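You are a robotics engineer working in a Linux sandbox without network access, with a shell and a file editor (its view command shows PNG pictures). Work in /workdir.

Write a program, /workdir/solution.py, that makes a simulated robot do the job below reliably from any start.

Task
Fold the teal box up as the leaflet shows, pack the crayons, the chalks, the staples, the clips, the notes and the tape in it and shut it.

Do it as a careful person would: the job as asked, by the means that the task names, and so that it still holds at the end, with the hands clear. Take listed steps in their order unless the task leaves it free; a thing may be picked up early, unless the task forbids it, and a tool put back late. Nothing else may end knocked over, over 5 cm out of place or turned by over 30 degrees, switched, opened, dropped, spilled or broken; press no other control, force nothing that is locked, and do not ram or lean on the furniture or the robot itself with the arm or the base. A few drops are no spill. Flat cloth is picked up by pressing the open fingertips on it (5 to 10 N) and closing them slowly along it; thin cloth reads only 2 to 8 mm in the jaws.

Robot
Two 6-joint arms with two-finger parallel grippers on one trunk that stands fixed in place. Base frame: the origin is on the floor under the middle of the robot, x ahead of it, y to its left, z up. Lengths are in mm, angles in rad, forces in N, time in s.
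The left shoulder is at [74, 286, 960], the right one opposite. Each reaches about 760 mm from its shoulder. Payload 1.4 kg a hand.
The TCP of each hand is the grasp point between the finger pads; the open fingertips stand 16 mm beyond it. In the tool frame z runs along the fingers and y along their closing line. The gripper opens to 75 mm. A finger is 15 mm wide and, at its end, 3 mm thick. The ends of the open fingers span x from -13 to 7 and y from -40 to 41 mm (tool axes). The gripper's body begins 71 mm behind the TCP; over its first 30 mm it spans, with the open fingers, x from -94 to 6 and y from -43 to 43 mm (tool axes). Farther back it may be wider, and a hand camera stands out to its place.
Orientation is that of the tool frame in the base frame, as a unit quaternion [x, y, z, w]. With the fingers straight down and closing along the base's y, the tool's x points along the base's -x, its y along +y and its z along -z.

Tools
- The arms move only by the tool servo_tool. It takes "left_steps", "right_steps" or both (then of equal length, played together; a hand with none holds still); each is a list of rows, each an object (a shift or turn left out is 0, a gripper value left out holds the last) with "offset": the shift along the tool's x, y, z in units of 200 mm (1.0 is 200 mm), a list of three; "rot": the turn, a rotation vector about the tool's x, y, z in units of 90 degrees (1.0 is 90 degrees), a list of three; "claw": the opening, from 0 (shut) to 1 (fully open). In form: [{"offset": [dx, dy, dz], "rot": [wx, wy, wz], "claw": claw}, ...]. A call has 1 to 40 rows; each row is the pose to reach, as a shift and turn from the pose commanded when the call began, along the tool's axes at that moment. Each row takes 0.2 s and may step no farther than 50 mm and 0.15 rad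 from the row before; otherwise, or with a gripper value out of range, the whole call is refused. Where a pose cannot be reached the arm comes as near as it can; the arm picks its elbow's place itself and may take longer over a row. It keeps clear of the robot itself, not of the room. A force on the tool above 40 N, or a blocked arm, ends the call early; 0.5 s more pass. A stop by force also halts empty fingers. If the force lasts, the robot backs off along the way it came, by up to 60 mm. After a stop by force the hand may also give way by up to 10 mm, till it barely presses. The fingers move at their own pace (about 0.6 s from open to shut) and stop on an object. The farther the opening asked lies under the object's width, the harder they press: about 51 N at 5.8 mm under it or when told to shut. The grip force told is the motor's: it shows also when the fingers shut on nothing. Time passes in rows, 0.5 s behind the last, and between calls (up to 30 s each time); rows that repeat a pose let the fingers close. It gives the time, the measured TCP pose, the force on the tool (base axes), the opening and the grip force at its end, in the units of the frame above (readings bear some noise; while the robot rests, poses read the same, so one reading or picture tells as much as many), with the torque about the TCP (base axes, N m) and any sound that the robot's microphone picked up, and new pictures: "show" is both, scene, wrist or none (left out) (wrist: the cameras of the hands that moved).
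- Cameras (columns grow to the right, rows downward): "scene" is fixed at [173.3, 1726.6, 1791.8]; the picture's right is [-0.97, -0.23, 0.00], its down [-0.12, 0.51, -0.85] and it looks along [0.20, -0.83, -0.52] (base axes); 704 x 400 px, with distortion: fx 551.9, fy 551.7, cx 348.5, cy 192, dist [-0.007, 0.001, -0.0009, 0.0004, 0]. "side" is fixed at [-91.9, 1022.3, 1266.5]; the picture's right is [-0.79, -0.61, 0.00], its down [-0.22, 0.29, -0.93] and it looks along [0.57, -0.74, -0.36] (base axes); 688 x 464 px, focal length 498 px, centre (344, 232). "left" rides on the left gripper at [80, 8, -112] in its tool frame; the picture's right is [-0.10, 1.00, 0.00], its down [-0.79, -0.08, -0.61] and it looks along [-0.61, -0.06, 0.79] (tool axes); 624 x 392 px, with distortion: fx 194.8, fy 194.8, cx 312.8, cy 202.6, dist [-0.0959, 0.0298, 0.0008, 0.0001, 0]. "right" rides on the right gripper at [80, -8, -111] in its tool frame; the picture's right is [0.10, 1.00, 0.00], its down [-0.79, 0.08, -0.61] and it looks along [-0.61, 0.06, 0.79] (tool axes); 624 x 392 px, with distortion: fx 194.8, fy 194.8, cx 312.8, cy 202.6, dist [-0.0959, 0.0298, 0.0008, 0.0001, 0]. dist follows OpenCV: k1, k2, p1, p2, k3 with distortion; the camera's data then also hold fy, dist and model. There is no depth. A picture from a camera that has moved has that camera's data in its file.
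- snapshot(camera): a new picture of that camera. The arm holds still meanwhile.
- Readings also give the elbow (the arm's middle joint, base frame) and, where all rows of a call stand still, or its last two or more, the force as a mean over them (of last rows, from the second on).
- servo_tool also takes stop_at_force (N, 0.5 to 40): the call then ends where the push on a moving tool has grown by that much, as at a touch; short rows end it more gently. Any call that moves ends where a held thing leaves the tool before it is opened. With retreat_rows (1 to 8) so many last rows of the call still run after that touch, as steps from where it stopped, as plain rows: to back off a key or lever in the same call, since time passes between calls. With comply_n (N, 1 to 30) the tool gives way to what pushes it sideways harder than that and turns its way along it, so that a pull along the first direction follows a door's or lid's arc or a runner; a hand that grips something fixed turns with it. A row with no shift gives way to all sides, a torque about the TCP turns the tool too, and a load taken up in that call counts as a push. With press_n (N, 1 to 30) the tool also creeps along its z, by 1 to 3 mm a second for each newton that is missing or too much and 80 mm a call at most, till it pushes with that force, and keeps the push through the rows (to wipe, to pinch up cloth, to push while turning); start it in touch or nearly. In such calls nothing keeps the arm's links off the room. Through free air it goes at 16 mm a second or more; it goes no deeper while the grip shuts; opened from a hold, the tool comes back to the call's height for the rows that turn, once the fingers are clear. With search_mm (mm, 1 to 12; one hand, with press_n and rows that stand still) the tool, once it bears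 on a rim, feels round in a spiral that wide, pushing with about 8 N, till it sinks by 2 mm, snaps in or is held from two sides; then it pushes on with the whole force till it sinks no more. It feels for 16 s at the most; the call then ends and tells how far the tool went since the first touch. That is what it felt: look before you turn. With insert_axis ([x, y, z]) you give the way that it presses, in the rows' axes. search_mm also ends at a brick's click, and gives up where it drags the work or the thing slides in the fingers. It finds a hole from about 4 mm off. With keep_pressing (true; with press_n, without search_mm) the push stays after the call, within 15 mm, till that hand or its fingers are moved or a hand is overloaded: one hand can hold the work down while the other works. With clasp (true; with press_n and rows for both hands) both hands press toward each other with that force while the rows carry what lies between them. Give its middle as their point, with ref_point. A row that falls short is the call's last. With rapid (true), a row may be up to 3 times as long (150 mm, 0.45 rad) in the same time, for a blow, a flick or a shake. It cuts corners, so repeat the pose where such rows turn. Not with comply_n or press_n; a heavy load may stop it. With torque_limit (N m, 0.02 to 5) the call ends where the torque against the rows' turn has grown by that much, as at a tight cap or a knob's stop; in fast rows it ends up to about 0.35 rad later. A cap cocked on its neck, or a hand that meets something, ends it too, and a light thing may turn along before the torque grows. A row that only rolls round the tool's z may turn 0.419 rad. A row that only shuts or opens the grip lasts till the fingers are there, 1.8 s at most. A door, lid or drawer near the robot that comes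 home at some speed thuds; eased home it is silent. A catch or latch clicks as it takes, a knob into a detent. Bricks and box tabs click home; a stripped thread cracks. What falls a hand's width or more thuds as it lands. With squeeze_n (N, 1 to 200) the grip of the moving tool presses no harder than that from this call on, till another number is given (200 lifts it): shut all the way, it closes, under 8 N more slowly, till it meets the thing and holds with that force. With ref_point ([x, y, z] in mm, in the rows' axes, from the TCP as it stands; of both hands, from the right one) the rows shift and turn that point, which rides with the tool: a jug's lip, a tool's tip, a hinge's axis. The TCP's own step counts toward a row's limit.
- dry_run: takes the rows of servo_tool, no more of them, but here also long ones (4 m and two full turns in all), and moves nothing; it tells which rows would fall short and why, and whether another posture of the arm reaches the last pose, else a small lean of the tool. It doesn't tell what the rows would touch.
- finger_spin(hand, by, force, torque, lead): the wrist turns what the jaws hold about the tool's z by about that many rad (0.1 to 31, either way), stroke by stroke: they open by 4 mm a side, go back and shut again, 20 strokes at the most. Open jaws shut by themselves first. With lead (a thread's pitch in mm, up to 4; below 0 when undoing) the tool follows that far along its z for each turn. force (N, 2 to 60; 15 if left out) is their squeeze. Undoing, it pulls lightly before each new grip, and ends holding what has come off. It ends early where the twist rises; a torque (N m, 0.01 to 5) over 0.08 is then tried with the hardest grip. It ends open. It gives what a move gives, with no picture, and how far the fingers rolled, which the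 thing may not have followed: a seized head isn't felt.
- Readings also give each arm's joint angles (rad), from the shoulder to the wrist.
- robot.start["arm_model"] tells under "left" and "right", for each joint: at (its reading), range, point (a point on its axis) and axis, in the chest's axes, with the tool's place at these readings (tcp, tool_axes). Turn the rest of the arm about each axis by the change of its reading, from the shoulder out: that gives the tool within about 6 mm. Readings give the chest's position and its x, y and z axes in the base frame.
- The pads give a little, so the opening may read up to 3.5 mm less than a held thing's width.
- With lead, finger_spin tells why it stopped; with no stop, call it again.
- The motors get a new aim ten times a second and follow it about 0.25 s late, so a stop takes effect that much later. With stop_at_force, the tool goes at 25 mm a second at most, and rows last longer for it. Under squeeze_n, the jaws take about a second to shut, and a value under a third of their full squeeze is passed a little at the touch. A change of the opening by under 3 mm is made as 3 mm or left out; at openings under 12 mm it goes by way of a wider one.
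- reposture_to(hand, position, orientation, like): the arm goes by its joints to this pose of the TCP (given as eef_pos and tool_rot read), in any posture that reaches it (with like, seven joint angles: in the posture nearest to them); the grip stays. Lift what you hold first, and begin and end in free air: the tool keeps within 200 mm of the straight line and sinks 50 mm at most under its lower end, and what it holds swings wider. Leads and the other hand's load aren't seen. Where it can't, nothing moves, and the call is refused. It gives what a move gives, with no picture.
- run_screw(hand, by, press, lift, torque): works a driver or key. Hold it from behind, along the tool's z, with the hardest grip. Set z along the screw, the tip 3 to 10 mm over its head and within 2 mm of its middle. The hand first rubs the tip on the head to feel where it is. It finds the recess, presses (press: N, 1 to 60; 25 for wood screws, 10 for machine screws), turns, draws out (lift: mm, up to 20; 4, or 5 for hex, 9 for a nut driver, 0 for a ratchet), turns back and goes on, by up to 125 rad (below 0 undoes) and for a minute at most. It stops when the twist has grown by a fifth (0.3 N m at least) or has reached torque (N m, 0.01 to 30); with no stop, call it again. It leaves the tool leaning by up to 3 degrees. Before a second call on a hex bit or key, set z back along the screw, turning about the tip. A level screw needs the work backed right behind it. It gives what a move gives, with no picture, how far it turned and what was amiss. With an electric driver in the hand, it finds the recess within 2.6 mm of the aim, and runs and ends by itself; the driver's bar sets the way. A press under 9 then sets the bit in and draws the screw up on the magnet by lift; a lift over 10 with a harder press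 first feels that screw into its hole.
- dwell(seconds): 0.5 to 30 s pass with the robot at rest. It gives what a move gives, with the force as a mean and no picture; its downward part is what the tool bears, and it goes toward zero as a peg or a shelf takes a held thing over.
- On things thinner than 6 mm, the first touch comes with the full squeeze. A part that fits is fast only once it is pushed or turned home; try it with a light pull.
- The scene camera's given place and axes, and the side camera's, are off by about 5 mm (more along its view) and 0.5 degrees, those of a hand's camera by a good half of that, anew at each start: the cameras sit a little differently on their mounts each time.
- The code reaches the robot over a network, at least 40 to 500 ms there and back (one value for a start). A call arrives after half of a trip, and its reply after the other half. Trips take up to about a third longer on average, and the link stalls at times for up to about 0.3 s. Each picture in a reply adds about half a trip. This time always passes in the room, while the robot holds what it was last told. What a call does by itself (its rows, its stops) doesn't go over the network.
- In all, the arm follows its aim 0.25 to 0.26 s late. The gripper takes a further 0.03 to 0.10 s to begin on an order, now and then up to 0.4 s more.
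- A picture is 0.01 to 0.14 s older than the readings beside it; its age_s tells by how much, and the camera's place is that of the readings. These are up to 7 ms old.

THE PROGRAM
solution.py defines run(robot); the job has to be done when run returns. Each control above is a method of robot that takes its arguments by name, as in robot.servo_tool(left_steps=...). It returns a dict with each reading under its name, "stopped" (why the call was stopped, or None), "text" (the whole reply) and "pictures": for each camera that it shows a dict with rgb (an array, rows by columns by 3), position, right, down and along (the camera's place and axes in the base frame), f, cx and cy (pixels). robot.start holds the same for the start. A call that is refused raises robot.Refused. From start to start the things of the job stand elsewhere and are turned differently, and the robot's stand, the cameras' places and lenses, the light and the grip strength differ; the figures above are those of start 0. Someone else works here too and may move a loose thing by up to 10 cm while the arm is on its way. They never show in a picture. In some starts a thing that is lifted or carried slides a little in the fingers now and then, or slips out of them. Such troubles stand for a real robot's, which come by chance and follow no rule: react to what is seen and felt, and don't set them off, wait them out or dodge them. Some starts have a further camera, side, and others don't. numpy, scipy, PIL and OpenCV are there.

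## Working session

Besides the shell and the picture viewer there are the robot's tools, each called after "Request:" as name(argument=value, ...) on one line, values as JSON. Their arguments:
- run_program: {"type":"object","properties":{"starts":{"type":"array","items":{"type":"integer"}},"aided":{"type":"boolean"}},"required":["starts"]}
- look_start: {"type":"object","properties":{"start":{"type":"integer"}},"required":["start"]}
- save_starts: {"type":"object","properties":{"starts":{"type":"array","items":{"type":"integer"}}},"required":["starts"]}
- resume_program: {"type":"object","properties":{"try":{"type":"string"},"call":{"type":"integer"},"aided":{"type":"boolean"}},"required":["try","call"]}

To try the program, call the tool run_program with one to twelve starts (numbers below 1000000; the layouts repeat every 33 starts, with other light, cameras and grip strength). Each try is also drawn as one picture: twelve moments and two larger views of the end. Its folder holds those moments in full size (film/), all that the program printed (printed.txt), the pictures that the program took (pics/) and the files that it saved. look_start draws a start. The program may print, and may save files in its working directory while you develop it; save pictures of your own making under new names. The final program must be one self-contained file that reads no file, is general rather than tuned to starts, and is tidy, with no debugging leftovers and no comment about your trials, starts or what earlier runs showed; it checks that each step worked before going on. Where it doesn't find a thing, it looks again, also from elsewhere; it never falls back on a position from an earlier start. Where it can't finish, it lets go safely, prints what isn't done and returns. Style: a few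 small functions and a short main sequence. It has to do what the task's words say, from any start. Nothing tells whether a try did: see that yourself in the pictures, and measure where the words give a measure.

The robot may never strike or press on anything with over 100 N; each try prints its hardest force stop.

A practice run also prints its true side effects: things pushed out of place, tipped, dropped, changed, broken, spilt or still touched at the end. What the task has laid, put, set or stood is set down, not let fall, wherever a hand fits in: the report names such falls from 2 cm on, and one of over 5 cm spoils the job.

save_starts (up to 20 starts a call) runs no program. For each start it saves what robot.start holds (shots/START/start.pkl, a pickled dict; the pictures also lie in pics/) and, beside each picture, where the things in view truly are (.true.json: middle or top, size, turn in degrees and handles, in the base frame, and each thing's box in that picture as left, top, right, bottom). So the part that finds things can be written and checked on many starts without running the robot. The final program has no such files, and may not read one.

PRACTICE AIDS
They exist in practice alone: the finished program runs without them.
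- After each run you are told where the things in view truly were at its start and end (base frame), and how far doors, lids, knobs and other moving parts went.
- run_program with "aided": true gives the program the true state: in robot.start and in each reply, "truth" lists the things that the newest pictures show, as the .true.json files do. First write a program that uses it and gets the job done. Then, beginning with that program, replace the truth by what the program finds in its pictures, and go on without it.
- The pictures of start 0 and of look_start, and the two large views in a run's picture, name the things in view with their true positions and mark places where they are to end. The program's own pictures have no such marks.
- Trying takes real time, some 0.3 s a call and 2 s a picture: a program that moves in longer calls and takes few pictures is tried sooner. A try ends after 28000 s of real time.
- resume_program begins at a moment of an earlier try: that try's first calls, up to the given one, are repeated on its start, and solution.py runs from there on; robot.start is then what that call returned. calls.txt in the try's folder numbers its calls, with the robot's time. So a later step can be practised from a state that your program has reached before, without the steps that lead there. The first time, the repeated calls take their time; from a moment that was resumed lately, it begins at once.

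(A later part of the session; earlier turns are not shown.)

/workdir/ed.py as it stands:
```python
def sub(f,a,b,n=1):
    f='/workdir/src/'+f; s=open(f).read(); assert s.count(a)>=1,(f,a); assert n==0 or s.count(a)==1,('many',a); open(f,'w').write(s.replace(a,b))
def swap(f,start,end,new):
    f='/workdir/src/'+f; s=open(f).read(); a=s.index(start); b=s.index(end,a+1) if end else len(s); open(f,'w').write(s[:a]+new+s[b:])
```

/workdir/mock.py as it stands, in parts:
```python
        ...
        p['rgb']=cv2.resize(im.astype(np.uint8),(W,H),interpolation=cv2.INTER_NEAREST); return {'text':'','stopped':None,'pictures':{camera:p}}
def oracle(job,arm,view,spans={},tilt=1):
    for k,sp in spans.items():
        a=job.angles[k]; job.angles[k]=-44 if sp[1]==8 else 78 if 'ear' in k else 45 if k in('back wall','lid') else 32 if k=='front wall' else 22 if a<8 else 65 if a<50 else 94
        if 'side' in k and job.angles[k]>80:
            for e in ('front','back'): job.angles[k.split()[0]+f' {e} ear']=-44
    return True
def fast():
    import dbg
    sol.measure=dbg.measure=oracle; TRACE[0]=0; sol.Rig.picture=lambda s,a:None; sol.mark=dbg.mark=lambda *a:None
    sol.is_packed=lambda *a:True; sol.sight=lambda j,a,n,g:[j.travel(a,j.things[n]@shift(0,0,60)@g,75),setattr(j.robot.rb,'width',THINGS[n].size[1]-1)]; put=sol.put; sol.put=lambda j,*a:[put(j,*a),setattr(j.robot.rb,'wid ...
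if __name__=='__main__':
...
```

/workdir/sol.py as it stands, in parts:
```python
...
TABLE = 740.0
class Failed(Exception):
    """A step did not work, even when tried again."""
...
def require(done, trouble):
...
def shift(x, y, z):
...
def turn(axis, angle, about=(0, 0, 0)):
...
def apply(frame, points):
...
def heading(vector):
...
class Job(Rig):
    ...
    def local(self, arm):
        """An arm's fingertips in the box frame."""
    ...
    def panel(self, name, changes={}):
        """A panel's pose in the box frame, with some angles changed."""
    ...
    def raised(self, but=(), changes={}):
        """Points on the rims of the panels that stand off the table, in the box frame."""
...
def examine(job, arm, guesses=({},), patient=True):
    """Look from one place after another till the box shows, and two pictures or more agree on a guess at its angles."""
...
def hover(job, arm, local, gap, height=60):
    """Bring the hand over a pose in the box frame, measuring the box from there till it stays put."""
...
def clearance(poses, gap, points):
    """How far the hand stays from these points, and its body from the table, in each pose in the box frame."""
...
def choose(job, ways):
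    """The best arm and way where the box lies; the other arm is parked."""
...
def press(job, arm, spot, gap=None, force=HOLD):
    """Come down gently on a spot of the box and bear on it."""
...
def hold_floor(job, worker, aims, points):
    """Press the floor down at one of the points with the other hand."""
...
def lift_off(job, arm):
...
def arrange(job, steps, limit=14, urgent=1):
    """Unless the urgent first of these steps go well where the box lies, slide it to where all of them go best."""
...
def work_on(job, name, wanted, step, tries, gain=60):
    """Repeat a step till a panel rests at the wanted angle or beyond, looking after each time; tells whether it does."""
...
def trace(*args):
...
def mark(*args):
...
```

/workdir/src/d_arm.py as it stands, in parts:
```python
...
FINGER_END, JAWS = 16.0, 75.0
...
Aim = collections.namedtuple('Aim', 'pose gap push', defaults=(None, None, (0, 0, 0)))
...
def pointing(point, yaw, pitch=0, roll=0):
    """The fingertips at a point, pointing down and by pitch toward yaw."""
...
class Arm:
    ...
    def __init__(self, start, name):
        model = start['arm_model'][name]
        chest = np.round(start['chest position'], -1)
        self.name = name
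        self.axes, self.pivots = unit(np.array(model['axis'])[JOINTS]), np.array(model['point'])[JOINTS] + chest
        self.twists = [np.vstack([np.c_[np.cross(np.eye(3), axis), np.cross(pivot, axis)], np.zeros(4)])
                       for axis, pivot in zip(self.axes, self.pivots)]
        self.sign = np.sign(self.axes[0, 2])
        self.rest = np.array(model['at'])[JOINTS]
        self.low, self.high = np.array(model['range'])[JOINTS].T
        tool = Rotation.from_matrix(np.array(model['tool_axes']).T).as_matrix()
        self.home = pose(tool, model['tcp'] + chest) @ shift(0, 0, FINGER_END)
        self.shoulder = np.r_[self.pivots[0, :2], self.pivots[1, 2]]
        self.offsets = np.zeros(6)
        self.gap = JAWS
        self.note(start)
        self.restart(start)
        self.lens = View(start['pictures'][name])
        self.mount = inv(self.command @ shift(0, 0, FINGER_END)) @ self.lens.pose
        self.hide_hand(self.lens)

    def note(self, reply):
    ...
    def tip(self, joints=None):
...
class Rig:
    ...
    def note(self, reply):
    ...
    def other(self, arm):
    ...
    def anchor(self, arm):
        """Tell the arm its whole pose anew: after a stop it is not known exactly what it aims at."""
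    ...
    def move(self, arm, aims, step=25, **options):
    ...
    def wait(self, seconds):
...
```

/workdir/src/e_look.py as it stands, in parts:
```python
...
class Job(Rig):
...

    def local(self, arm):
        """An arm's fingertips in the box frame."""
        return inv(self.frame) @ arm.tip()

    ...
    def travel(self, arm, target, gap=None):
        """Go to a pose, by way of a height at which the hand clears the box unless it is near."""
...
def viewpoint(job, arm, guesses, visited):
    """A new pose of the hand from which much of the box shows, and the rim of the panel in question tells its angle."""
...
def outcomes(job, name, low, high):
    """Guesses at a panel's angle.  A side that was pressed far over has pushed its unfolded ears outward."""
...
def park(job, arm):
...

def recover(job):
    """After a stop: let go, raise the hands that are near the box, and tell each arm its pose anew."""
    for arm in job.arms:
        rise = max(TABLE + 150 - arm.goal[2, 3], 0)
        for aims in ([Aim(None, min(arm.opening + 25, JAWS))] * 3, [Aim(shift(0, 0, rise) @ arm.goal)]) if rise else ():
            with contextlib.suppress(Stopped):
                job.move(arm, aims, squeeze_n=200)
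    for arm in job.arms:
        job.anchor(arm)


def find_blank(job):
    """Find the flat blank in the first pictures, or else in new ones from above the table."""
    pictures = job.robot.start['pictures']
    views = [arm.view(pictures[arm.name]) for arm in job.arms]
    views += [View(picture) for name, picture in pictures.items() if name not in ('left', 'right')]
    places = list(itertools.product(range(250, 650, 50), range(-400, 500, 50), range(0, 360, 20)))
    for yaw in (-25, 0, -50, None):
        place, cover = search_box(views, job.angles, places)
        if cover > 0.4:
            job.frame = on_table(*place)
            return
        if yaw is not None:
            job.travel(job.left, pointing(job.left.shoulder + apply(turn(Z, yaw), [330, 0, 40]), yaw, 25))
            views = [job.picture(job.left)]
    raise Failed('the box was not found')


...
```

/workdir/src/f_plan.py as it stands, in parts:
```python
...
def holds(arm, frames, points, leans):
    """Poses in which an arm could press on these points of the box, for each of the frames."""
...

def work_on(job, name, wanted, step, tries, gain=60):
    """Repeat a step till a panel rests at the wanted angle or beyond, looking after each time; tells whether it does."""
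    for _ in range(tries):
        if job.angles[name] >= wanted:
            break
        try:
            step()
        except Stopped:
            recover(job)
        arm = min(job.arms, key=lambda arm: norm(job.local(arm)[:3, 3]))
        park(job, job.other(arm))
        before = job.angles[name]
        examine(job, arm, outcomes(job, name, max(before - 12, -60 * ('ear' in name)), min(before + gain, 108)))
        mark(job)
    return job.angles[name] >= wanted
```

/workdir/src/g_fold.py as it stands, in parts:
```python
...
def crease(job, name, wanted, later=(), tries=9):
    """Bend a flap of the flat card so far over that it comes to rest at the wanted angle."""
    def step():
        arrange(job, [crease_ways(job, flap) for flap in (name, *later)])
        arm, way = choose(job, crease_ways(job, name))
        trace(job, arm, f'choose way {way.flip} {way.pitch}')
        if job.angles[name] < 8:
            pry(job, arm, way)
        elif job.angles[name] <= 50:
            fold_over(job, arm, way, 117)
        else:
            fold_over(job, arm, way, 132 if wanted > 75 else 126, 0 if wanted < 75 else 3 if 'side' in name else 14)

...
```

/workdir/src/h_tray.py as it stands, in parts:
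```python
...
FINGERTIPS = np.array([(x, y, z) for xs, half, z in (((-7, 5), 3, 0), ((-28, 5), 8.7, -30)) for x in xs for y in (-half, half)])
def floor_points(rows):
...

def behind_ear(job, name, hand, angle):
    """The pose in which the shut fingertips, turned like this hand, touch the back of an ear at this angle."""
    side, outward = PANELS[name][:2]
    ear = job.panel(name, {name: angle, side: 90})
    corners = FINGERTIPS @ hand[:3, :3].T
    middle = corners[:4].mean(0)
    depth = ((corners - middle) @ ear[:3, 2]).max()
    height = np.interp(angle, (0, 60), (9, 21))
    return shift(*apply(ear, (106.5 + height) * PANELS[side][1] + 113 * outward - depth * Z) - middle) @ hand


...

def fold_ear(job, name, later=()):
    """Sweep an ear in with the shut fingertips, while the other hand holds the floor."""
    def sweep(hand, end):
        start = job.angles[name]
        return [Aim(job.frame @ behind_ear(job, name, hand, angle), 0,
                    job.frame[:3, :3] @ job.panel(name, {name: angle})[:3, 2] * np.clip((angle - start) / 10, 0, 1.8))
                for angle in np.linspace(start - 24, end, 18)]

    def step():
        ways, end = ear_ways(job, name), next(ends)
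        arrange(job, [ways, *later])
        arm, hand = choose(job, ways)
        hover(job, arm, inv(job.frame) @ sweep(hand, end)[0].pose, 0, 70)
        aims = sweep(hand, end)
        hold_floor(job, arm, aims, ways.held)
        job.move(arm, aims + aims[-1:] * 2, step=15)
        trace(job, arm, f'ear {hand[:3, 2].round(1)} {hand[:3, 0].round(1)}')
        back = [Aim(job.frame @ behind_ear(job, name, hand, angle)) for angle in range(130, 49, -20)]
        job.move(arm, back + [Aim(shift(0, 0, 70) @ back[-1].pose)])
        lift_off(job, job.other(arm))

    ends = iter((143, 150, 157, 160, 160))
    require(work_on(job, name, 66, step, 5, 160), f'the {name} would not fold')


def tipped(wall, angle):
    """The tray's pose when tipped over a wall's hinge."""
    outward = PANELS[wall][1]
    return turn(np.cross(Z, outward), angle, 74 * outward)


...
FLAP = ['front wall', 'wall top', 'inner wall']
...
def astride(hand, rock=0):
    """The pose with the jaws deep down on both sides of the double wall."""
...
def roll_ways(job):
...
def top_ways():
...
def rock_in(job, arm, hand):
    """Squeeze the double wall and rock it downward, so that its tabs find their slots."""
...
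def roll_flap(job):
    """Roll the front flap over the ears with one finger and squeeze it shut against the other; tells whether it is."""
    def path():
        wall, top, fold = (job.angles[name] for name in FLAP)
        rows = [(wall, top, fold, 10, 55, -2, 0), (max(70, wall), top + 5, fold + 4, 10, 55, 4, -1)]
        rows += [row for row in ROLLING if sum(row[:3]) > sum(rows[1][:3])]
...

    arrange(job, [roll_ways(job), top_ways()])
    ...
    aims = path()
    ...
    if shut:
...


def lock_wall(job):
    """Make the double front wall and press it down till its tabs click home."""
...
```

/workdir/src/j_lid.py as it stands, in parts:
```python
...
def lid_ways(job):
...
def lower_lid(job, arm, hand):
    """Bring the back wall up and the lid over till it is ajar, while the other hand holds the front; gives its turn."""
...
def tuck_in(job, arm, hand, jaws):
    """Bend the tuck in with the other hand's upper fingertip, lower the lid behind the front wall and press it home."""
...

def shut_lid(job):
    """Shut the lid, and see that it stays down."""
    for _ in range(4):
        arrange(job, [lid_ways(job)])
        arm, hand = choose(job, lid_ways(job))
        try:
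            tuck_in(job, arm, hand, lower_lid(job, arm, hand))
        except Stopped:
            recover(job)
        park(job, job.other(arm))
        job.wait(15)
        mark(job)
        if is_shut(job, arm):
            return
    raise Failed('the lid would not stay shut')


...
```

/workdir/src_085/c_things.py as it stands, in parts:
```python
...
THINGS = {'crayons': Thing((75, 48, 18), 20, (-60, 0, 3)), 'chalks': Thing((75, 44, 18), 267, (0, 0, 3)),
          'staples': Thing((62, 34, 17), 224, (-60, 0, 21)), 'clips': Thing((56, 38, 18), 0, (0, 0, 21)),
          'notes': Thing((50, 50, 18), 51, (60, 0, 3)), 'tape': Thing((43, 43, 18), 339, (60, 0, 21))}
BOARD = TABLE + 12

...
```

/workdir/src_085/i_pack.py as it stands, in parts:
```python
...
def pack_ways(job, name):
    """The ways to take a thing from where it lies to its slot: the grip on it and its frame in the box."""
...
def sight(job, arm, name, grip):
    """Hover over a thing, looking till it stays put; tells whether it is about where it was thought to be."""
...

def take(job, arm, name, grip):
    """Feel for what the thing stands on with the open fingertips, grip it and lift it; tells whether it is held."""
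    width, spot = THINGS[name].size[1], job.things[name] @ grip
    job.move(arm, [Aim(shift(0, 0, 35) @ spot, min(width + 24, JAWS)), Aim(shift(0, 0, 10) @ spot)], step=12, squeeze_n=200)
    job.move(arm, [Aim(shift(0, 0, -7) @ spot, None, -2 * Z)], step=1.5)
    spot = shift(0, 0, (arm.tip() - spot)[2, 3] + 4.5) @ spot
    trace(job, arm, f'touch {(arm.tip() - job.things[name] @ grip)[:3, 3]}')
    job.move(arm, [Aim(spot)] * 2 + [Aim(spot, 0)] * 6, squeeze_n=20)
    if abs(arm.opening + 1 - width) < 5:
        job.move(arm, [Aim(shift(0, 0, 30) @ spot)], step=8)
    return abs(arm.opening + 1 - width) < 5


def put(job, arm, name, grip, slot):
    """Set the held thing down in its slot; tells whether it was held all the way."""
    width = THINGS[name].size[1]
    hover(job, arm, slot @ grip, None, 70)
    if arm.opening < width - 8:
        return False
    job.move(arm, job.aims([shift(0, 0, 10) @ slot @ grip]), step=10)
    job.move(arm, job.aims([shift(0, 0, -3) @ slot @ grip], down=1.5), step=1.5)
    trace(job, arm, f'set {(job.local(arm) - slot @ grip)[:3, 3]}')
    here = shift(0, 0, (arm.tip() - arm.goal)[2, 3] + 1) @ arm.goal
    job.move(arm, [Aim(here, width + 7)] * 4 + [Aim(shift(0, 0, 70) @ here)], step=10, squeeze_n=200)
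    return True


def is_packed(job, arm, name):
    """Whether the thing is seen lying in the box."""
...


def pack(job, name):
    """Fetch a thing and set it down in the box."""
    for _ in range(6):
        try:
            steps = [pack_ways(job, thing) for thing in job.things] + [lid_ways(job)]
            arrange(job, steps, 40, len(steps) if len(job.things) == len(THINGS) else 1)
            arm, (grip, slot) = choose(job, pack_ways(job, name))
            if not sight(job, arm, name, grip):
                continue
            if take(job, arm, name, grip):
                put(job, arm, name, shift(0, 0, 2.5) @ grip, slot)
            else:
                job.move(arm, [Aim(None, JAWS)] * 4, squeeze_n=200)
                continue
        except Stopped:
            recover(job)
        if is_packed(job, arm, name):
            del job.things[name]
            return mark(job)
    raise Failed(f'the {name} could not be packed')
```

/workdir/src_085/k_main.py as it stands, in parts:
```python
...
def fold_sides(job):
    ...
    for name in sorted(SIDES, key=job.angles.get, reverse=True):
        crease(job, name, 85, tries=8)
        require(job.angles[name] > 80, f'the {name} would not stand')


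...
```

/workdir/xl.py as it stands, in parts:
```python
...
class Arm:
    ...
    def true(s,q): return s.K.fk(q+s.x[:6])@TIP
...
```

```bash
cd /workdir; cp -r src src_086; cat > /tmp/e.py <<'EOF'
from ed import *
# ear sweep
swap('h_tray.py','def behind_ear','def fold_ear','''def behind_ear(job, name, yaw, angle):
    """The pose in which the shut fingertips touch the back of an ear at this angle, leaning so that they alone do."""
    side, outward = PANELS[name][:2]
    ear = job.panel(name, {name: angle, side: 90})
    ahead, hand = ear[:3, 2], pointing((0, 0, 0), yaw)
    reaches = apply(hand, FINGERTIPS) @ ahead
    hand = turn(np.cross(ahead, Z), heading([30, reaches[4:].max() - reaches[:4].max() + 2])) @ hand
    corners = apply(hand, FINGERTIPS[:4])
    middle = corners.mean(0)
    height = np.interp(angle, (0, 60), (8.5, 20)) + middle[2] - corners[:, 2].min()
    depth = ((corners - middle) @ ahead).max()
    return shift(*apply(ear, (106.5 + height) * PANELS[side][1] + 113 * outward - depth * Z) - middle) @ hand


def ear_ways(job, name):
    """Hands for sweeping an ear.  They must touch it low down at first, or the side leans over and the ear jams."""
    yaws = range(0, 360, 20)
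    poses = np.array([[behind_ear(job, name, yaw, angle) for angle in (-68, -20, 30, 90, 145)] for yaw in yaws])
    free = clearance(poses, 0, job.raised([name])).min(1)
    penalties = 60 * (1 + poses[:, :, 2, 2]).mean(1) + 2 * np.maximum(5 - free, 0)
    return Ways(yaws, poses, penalties, floor_points([-40, 40]), floor_points(-PANELS[name][1][1] * np.array([-10, 35])))


''')
swap('h_tray.py','def fold_ear','def tipped','''def fold_ear(job, name, later=()):
    """Sweep an ear in with the shut fingertips, while the other hand holds the floor."""
    def sweep(yaw, end):
        start = job.angles[name]
        return [Aim(job.frame @ behind_ear(job, name, yaw, angle), 0,
                    job.frame[:3, :3] @ job.panel(name, {name: angle})[:3, 2] * np.clip((angle - start) / 10, 0, 1.8))
                for angle in np.linspace(start - 24, end, 18)]

    def step():
        ways, end = ear_ways(job, name), next(ends)
        arrange(job, [ways, *later])
        arm, yaw = choose(job, ways)
        hover(job, arm, inv(job.frame) @ sweep(yaw, end)[0].pose, 0, 70)
        aims = sweep(yaw, end)
        hold_floor(job, arm, aims, ways.held)
        job.move(arm, aims + aims[-1:] * 2, step=15)
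        trace(job, arm, f'ear {yaw} {job.local(arm)[:3, 2].round(1)} {job.local(arm)[:3, 0].round(1)}')
        back = [Aim(job.frame @ behind_ear(job, name, yaw, angle)) for angle in range(130, 49, -20)]
        job.move(arm, back + [Aim(shift(0, 0, 70) @ back[-1].pose)])
        lift_off(job, job.other(arm))

    ends = iter((143, 150, 157, 160, 160))
    require(work_on(job, name, 66, step, 5, 160), f'the {name} would not fold')


''')
swap('h_tray.py','def lock_wall',None,'''def double_wall(job):
    """Roll the front flap over the ears till it sits on them as a double wall."""
    for _ in range(5):
        with contextlib.suppress(Failed), guarded(job):
            roll_flap(job)
        if job.angles['inner wall'] == 90:
            return
        examine(job, watcher(job), [dict(zip(FLAP, (wall, top, fold))) for wall in range(20, 96, 8)
                                    for top in range(0, 91, 10) for fold in (top / 4, 45)])
        mark(job)
    raise Failed('the front flap would not go over the ears')


def lock_wall(job):
    """Make the double front wall and press it down till its tabs click home."""
    if job.angles['inner wall'] != 90:
        double_wall(job)
    for _ in range(5):
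        arm, hand = choose(job, roll_ways(job))
        if not job.clicks:
            hover(job, arm, astride(hand), 40)
            job.move(arm, job.aims([astride(hand)]), step=8)
            rock_in(job, arm, hand)
        mark(job)
        arrange(job, [top_ways()])
        arm, spot = choose(job, top_ways())
        hover(job, arm, spot, 0, 80)
        press(job, arm, spot, 0, 22)
        trace(job, arm, 'top')
        job.move(arm, job.aims([spot, shift(0, 0, 80) @ spot]))
        if job.clicks:
            return
    raise Failed('the front wall would not lock')
''')
EOF
python3 /tmp/e.py; grep -n "def roll_flap" -A 26 src/h_tray.py | tail -12; python3 lg.py 085_start1 | tail -40
```

```text
147-        trace(job, arm, 'roll')
148-    shut = 7 < arm.opening < 12
149-    job.move(arm, [Aim(None, 20 if shut else 55)] * 3 + job.aims([astride(hand) if shut else shift(0, 0, 90) @ astride(hand)]), step=8)
150-    lift_off(job, job.other(arm))
151-    if shut:
152-        job.angles.update(dict.fromkeys([*FLAP, *SIDES, 'left front ear', 'right front ear'], 90))
153-        rock_in(job, arm, hand)
154-    return shut
155-
156-
157-def double_wall(job):
158-    """Roll the front flap over the ears till it sits on them as a double wall."""
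109 fold 40 132 50 31 l [ 72.9 -16.1 12.1] F [-0.1 -1.2 26.4] o 26.6 rs:137 rfe:-6 rbe:-6 box 426,278,741 -63 t0
112 flat l [ 69.9 -14.2 8.5] F [-0.5 -1.2 21.8] o 6.4 rs:162 rfe:-77 rbe:-78 box 426,279,741 -63 t0
117 seel ok 0.94/0.00 d2 
#### 117 crease left side
 left choose 3
 left choose way -1 0
120 seel ok 0.88/0.01 d3 
127 pry l [-105.9 -14.4 5.2] F [-3. -4.1 18.8] o 0.0 ls:19 rs:94 box 427,279,742 -63 t0
131 seel ok 0.83/0.01 d2 
 left choose 3
 left choose way -1 0
134 seel ok 0.83/0.01 d2 
139 fold 25 117 50 33 l [-91. -16.2 16.6] F [-1.2 -1.4 22.3] o 27.4 ls:122 rs:94 box 426,280,741 -63 t0
143 seel ok 0.93/0.00 d1 
 left choose 3
 left choose way -1 0
146 seel ok 0.98/0.00 d3 
151 fold 36 132 50 28 l [-77.2 -14.1 14. ] F [-3.3 -2.2 23.9] o 23.8 ls:135 lfe:-1 lbe:-1 rs:94 box 427,279,741 -63 t0
 ! 152 ['the left forearm leant on something, up to 29 N', 'stopped in row 17 (left hand): F 51 N (the readings are from after the stop); the commanded pose is now the me
#### 152 recover
 ! 153 ['left hand out of reach, approached as far as the arm can: row 1 (row 1: joint 4 at its end (1 is at the shoulder); short by 1.0 mm and 0.07 rad)', 'the left fore
 ! 154 ['left hand out of reach, approached as far as the arm can: row 1 (row 1: joint 4 at its end (1 is at the shoulder); short by 23.0 mm and 0.052 rad)']
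158 seel BAD 0.91/0.01 d[ 13.8 -21.4 -3.7] rs:94 rfe:-40 rbe:-41 ls:27 lfe:-60 lbe:11 | ls:82 lfe:-8 lbe:-9 rs:82 box 443,251,742 -59 t0
161 seel ok 0.73/0.02 d16 ls:108/82 lbe:0/-9
#### 161 fold_front
#### 161 fold_ear left front ear
 left choose 13
164 seel ok 0.82/0.03 d7 ls:107/82 lbe:0/-9
 right choose hold [ 55.1 -10. 3. ] [-0.2 0.6 -0.8] hands 37 walls 5 room 0.35
 ! 168 ['stopped in row 16 (right hand): the arm was blocked (hand on something outside); the commanded pose is now the measured one']
#### 168 recover
176 seer BAD 0.76/0.05 d[0.3 3.8 5.2] rs:81 rfe:-36 rbe:-39 ls:107 lfe:-10 | rs:82 lfe:-8 rfe:-35 rbe:-40 ls:82 box 444,253,741 -59 t0
179 seer BAD 0.67/0.06 d[-0. 0. 0.] rs:83 rfe:-36 rbe:-42 ls:103 | lfe:-8 ls:82 lbe:-9 rfe:-35 rs:82 box 444,253,741 -59 t0
182 seer BAD 0.86/0.04 d[ 1.5 -1.4 -1.7] rs:84 rfe:-34 rbe:-41 ls:107 lfe:-24 | lfe:-8 ls:82 lbe:-9 rfe:-35 rs:82 box 444,253,741 -59 t0
185 seer BAD 0.58/0.03 d[-0. -0. 0.] rs:84 rfe:-36 rbe:-41 ls:103 | lfe:-8 ls:82 lbe:-9 rs:82 rfe:-35 box 444,253,741 -59 t0
188 seer BAD 0.78/0.02 d[-8.3 30.4 -0.6] rs:84 rfe:-36 rbe:-41 ls:104 lfe:-40 | lfe:-8 ls:82 lbe:-9 rfe:-35 box 444,253,741 -59 t0
191 seer BAD 0.82/0.01 d[ 5.1 -22.3 5.8] rs:81 rfe:-36 rbe:-41 ls:107 lfe:-24 | lfe:-8 ls:82 lbe:-9 rfe:-35 box 444,253,741 -59 t0
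194 seer BAD 0.37/0.12 d[0. 0. 0.] rs:84 rfe:-36 rbe:-41 ls:107 | lfe:-8 ls:82 lbe:-9 rfe:-35 box 444,253,741 -59 t0
Given up, as the box was lost from sight. Not done: raising the front; locking the front wall; folding the back and the flaps of the lid; packing; shutting the lid.
#### 194 recover
```

```bash
cd /workdir; cat > /tmp/e.py <<'EOF'
from ed import *
swap('h_tray.py','def double_wall',None,'''def seat_wall(job):
    """Press the double wall down on its top."""
    arrange(job, [top_ways()])
    arm, spot = choose(job, top_ways())
    hover(job, arm, spot, 0, 80)
    press(job, arm, spot, 0, 22)
    trace(job, arm, 'top')
    job.move(arm, job.aims([spot, shift(0, 0, 80) @ spot]))


def lock_wall(job):
    """Make the double front wall and work it down till its tabs click home."""
    for _ in range(5):
        if job.angles['inner wall'] != 90:
            attempt(job, roll_flap, job)
        if job.angles['inner wall'] != 90:
            review(job, [dict(zip(FLAP, (wall, top, fold))) for wall in range(20, 96, 8)
                         for top in range(0, 91, 10) for fold in (top / 4, 45)])
    require(job.angles['inner wall'] == 90, 'the front flap would not go over the ears')
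    for _ in range(5):
        mark(job)
        seat_wall(job)
        if job.clicks:
            return
        arm, hand = choose(job, roll_ways(job))
        hover(job, arm, astride(hand), 40)
        job.move(arm, job.aims([astride(hand)]), step=8)
        rock_in(job, arm, hand)
    raise Failed('the front wall would not lock')
''')
sub('h_tray.py','''        rock_in(job, arm, hand)
    return shut
''','''        rock_in(job, arm, hand)
''')
sub('h_tray.py','squeeze it shut against the other; tells whether it is."""','squeeze it shut against the other."""')
swap('f_plan.py','def work_on',None,'''def attempt(job, step, *details):
    """Do a step; if a move of it is cut short, get the hands free."""
    try:
        step(*details)
    except Stopped:
        recover(job)


def review(job, guesses):
    """Find out with the nearer hand's camera which of the guesses at the box's angles has come true."""
    arm = min(job.arms, key=lambda arm: norm(job.local(arm)[:3, 3]))
    park(job, job.other(arm))
    examine(job, arm, guesses)
    mark(job)


def work_on(job, name, wanted, step, tries, gain=60):
    """Repeat a step till a panel rests at the wanted angle or beyond, looking after each time; tells whether it does."""
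    for _ in range(tries):
        if job.angles[name] >= wanted:
            break
        attempt(job, step)
        before = job.angles[name]
        review(job, outcomes(job, name, max(before - 12, -60 * ('ear' in name)), min(before + gain, 108)))
    return job.angles[name] >= wanted
''')
swap('j_lid.py','def shut_lid',None,'''def shut_lid(job):
    """Shut the lid, and see that it stays down."""
    tuck = job.angles['tuck']
    for _ in range(4):
        arrange(job, [lid_ways(job)])
        arm, hand = choose(job, lid_ways(job))
        attempt(job, lambda: tuck_in(job, arm, hand, lower_lid(job, arm, hand)))
        job.wait(15)
        review(job, [{'lid': lid, 'back wall': wall, 'tuck': 90 if min(lid, wall) > 75 else tuck}
                     for lid in range(6, 91, 6) for wall in range(29, 90, 6)])
        if min(job.angles['lid'], job.angles['back wall']) > 81:
            return
    raise Failed('the lid would not stay shut')
''')
swap('e_look.py','def recover','def find_blank','''def recover(job):
    """After a stop: let go of the box, raise the hands that are near it, and tell each arm its pose anew."""
    for arm in job.arms:
        rise = max(TABLE + 150 - arm.goal[2, 3], 0)
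        for aims in ([Aim(None, 0 if job.holds(arm) else min(arm.opening + 25, JAWS))] * 3, [Aim(shift(0, 0, rise) @ arm.goal)]):
            with contextlib.suppress(Stopped):
                if rise or job.holds(arm):
                    job.move(arm, aims, squeeze_n=GRIP if job.holds(arm) else 200)
    for arm in job.arms:
        try:
            job.anchor(arm)
        except job.robot.Refused:
            with contextlib.suppress(Stopped, job.robot.Refused):
                park(job, arm)
                job.anchor(arm)


''')
sub('e_look.py','''    def local(self, arm):''','''    def holds(self, arm):
        """Whether an arm has a thing in its jaws."""
        return arm.load is not None and abs(arm.opening + 1 - THINGS[arm.load].size[1]) < 6

    def local(self, arm):''')
sub('d_arm.py','''        self.gap = JAWS
        self.note(start)''','''        self.gap, self.load = JAWS, None
        self.note(start)''')
sub('c_things.py','BOARD = TABLE + 12','BOARD, GRIP = TABLE + 12, 20')
sub('g_fold.py',"0 if wanted < 75 else 3 if 'side' in name else 14)","0 if wanted < 75 else 3 if 'side' in name and job.angles[name] < 80 else 14)")
sub('k_main.py',"crease(job, name, 85, tries=8)","crease(job, name, 89, tries=7)")
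sub('k_main.py',"require(job.angles[name] > 80, f'the {name} would not stand')","require(job.angles[name] > 82, f'the {name} would not stand')")
swap('i_pack.py','def take','def is_packed','''def take(job, arm, name, grip):
    """Feel for what the thing stands on with the open fingertips, grip it and lift it."""
    width, spot = THINGS[name].size[1], job.things[name] @ grip
    job.move(arm, [Aim(shift(0, 0, 35) @ spot, min(width + 24, JAWS)), Aim(shift(0, 0, 10) @ spot)], step=12, squeeze_n=200)
    job.move(arm, [Aim(shift(0, 0, -7) @ spot, None, -2 * Z)], step=1.5)
    spot = shift(0, 0, (arm.tip() - spot)[2, 3] + 4.5) @ spot
    trace(job, arm, f'touch {(arm.tip() - job.things[name] @ grip)[:3, 3]}')
    job.move(arm, [Aim(spot)] * 2 + [Aim(spot, 0)] * 6, squeeze_n=GRIP)
    arm.load = name
    if job.holds(arm):
        job.move(arm, [Aim(shift(0, 0, 30) @ spot)], step=8)
    else:
        job.move(arm, [Aim(None, min(width + 24, JAWS))] * 4, squeeze_n=200)
        arm.load = None


def put(job, arm, grip, slot):
    """Set the held thing down in its slot, unless it is lost on the way."""
    hover(job, arm, slot @ grip, None, 70)
    if job.holds(arm):
        job.move(arm, job.aims([shift(0, 0, 10) @ slot @ grip]), step=10)
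        job.move(arm, job.aims([shift(0, 0, -3) @ slot @ grip], down=1.5), step=1.5)
        trace(job, arm, f'set {(job.local(arm) - slot @ grip)[:3, 3]}')
        here, gap, arm.load = shift(0, 0, (arm.tip() - arm.goal)[2, 3] + 1) @ arm.goal, arm.opening + 8, None
        job.move(arm, [Aim(here, gap)] * 4 + [Aim(shift(0, 0, 70) @ here)], step=10, squeeze_n=200)


''')
swap('i_pack.py','def pack(job',None,'''def pack(job, name):
    """Fetch a thing and set it down in the box."""
    for _ in range(6):
        steps = [pack_ways(job, thing) for thing in job.things] + [lid_ways(job)]
        arrange(job, steps, 40, len(steps) if len(job.things) == len(THINGS) else 1)
        arm, (grip, slot) = choose(job, pack_ways(job, name))
        if sight(job, arm, name, grip):
            attempt(job, take, job, arm, name, grip)
        if arm.load:
            for _ in range(3):
                if job.holds(arm):
                    attempt(job, put, job, arm, shift(0, 0, 2.5) @ grip, slot)
            require(not job.holds(arm), f'the {name} could not be set down')
            arm.load = None
            if is_packed(job, arm, name):
                del job.things[name]
                return mark(job)
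    raise Failed(f'the {name} could not be packed')
''')
EOF
python3 /tmp/e.py; python3 mk.py; cat > /tmp/e.py <<'EOF'
s=open('/workdir/mock.py').read()
a=s.index('def oracle'); b=s.index('def fast')
s=s[:a]+'''def oracle(job,arm,guesses=({},),patient=True):
    job.travel(arm,viewpoint(job,arm,guesses,[]))
    if 'lid' in guesses[0]: job.angles.update({'lid':90,'back wall':88,'tuck':90})
    for k in list(guesses[0])[:1]:
        if k=='lid': break
        a=job.angles[k]; job.angles[k]=78 if 'ear' in k else 45 if k in('back wall','lid') else 32 if k=='front wall' else 22 if a<8 else 65 if a<50 else 94
        if 'side' in k and job.angles[k]>80:
            for e in ('front','back'): job.angles[k.split()[0]+f' {e} ear']=-44
'''+s[b:]
s=s.replace("sol.measure=dbg.measure=oracle;","sol.measure=dbg.measure=lambda *a,**k:np.zeros(1); sol.examine=oracle;")
s=s.replace("sol.put=lambda j,*a:[put(j,*a),setattr(j.robot.rb,'width',2.5)]","sol.put=lambda j,*a:[put(j,*a),setattr(j.robot.rb,'width',2.5)]")
open('/workdir/mock.py','w').write(s)
EOF
python3 /tmp/e.py; export OMP_NUM_THREADS=1 OPENBLAS_NUM_THREADS=1; time python3 mockall.py 0 1 2 4
```

```text
0 e232 [463. 122. -69.] | l26 l26 >457.,115.,-105. l0 l1 l1 l1 | >357.,255.,-150. l11 >432.,115.,120. l12 >407.,255.,165. l-0 | l10 l0 | >382.,80.,-90. l12 >332.,150.,-15. l24 HOLD(0,12,0.39) l7 l7 l7 l0 l0 l0 l0 l0 l33 | r12 l3 r19 r12 r14 r19 | l24 rows 3590
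1 e440 [431. 255. -61.] | l2 l2 l2 >490.,360.,-135. l20 l20 l20 | >590.,430.,30. l3995 HOLD(-72,-31,-0.04) >490.,430.,-45. l3495 HOLD(-80,-35,-0.04) >515.,325.,0. l-0 | >590.,465.,0. l5607 HOLD(-16,-18,-0.04) >515.,465.,-15. l0 | >515.,220.,-30. l44 HOLD(48,-6,0.26) >565.,220.,90. l383 HOLD(39,-6,0.03) >665.,255.,90. l0 l0 l0 l0 l0 l0 >540.,255.,15. l0 l0 >540.,255.,0. l31 | >515.,185.,0. l2 l3 l439 l4 l4 l24 | l25 rows 3965
2 e232 [ 356.  116. -103.] | l0 l0 l0 l0 l0 l0 | >382.,185.,-120. l12 >407.,185.,120. l12 >382.,185.,150. l1 | l7 l0 | >407.,80.,120. r16 >432.,115.,60. l11 >282.,325.,-45. l0 l0 l0 l0 l0 l0 l1 l1 >382.,220.,-15. l28 | >332.,10.,-15. r0 r1 r0 r0 r1 r1 | l19 rows 3632
4 e204 [342. 160.  15.] | l0 l0 l0 >404.,185.,45. l0 l0 l0 | l103 HOLD(-75,8,0.81) >329.,325.,0. l45 HOLD(-24,7,0.15) l-0 | >379.,185.,15. l78 HOLD(-75,12,0.3) l0 | >429.,185.,15. l53 HOLD(5,3,0.35) >354.,290.,30. l10 HOLD(6,12,0.27) >254.,290.,-45. l0 l0 l0 l0 l0 l0 l0 l0 >279.,220.,-15. l29 | >329.,80.,0. r0 r3 l0 r0 r3 l1 | l19 rows 3662
real	6m32.967s
user	6m5.834s
sys	0m26.311s
```

```bash
cd /workdir; printf "import sys; sys.path.insert(0,'/workdir')\nfrom dbg import *\ndef run(robot): full(robot)\n" > solution.py; sed -i '1i import os; os.environ["OMP_NUM_THREADS"]=os.environ["OPENBLAS_NUM_THREADS"]="1"' solution.py; cat solution.py
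```

```text
import os; os.environ["OMP_NUM_THREADS"]=os.environ["OPENBLAS_NUM_THREADS"]="1"
import sys; sys.path.insert(0,'/workdir')
from dbg import *
def run(robot): full(robot)
```

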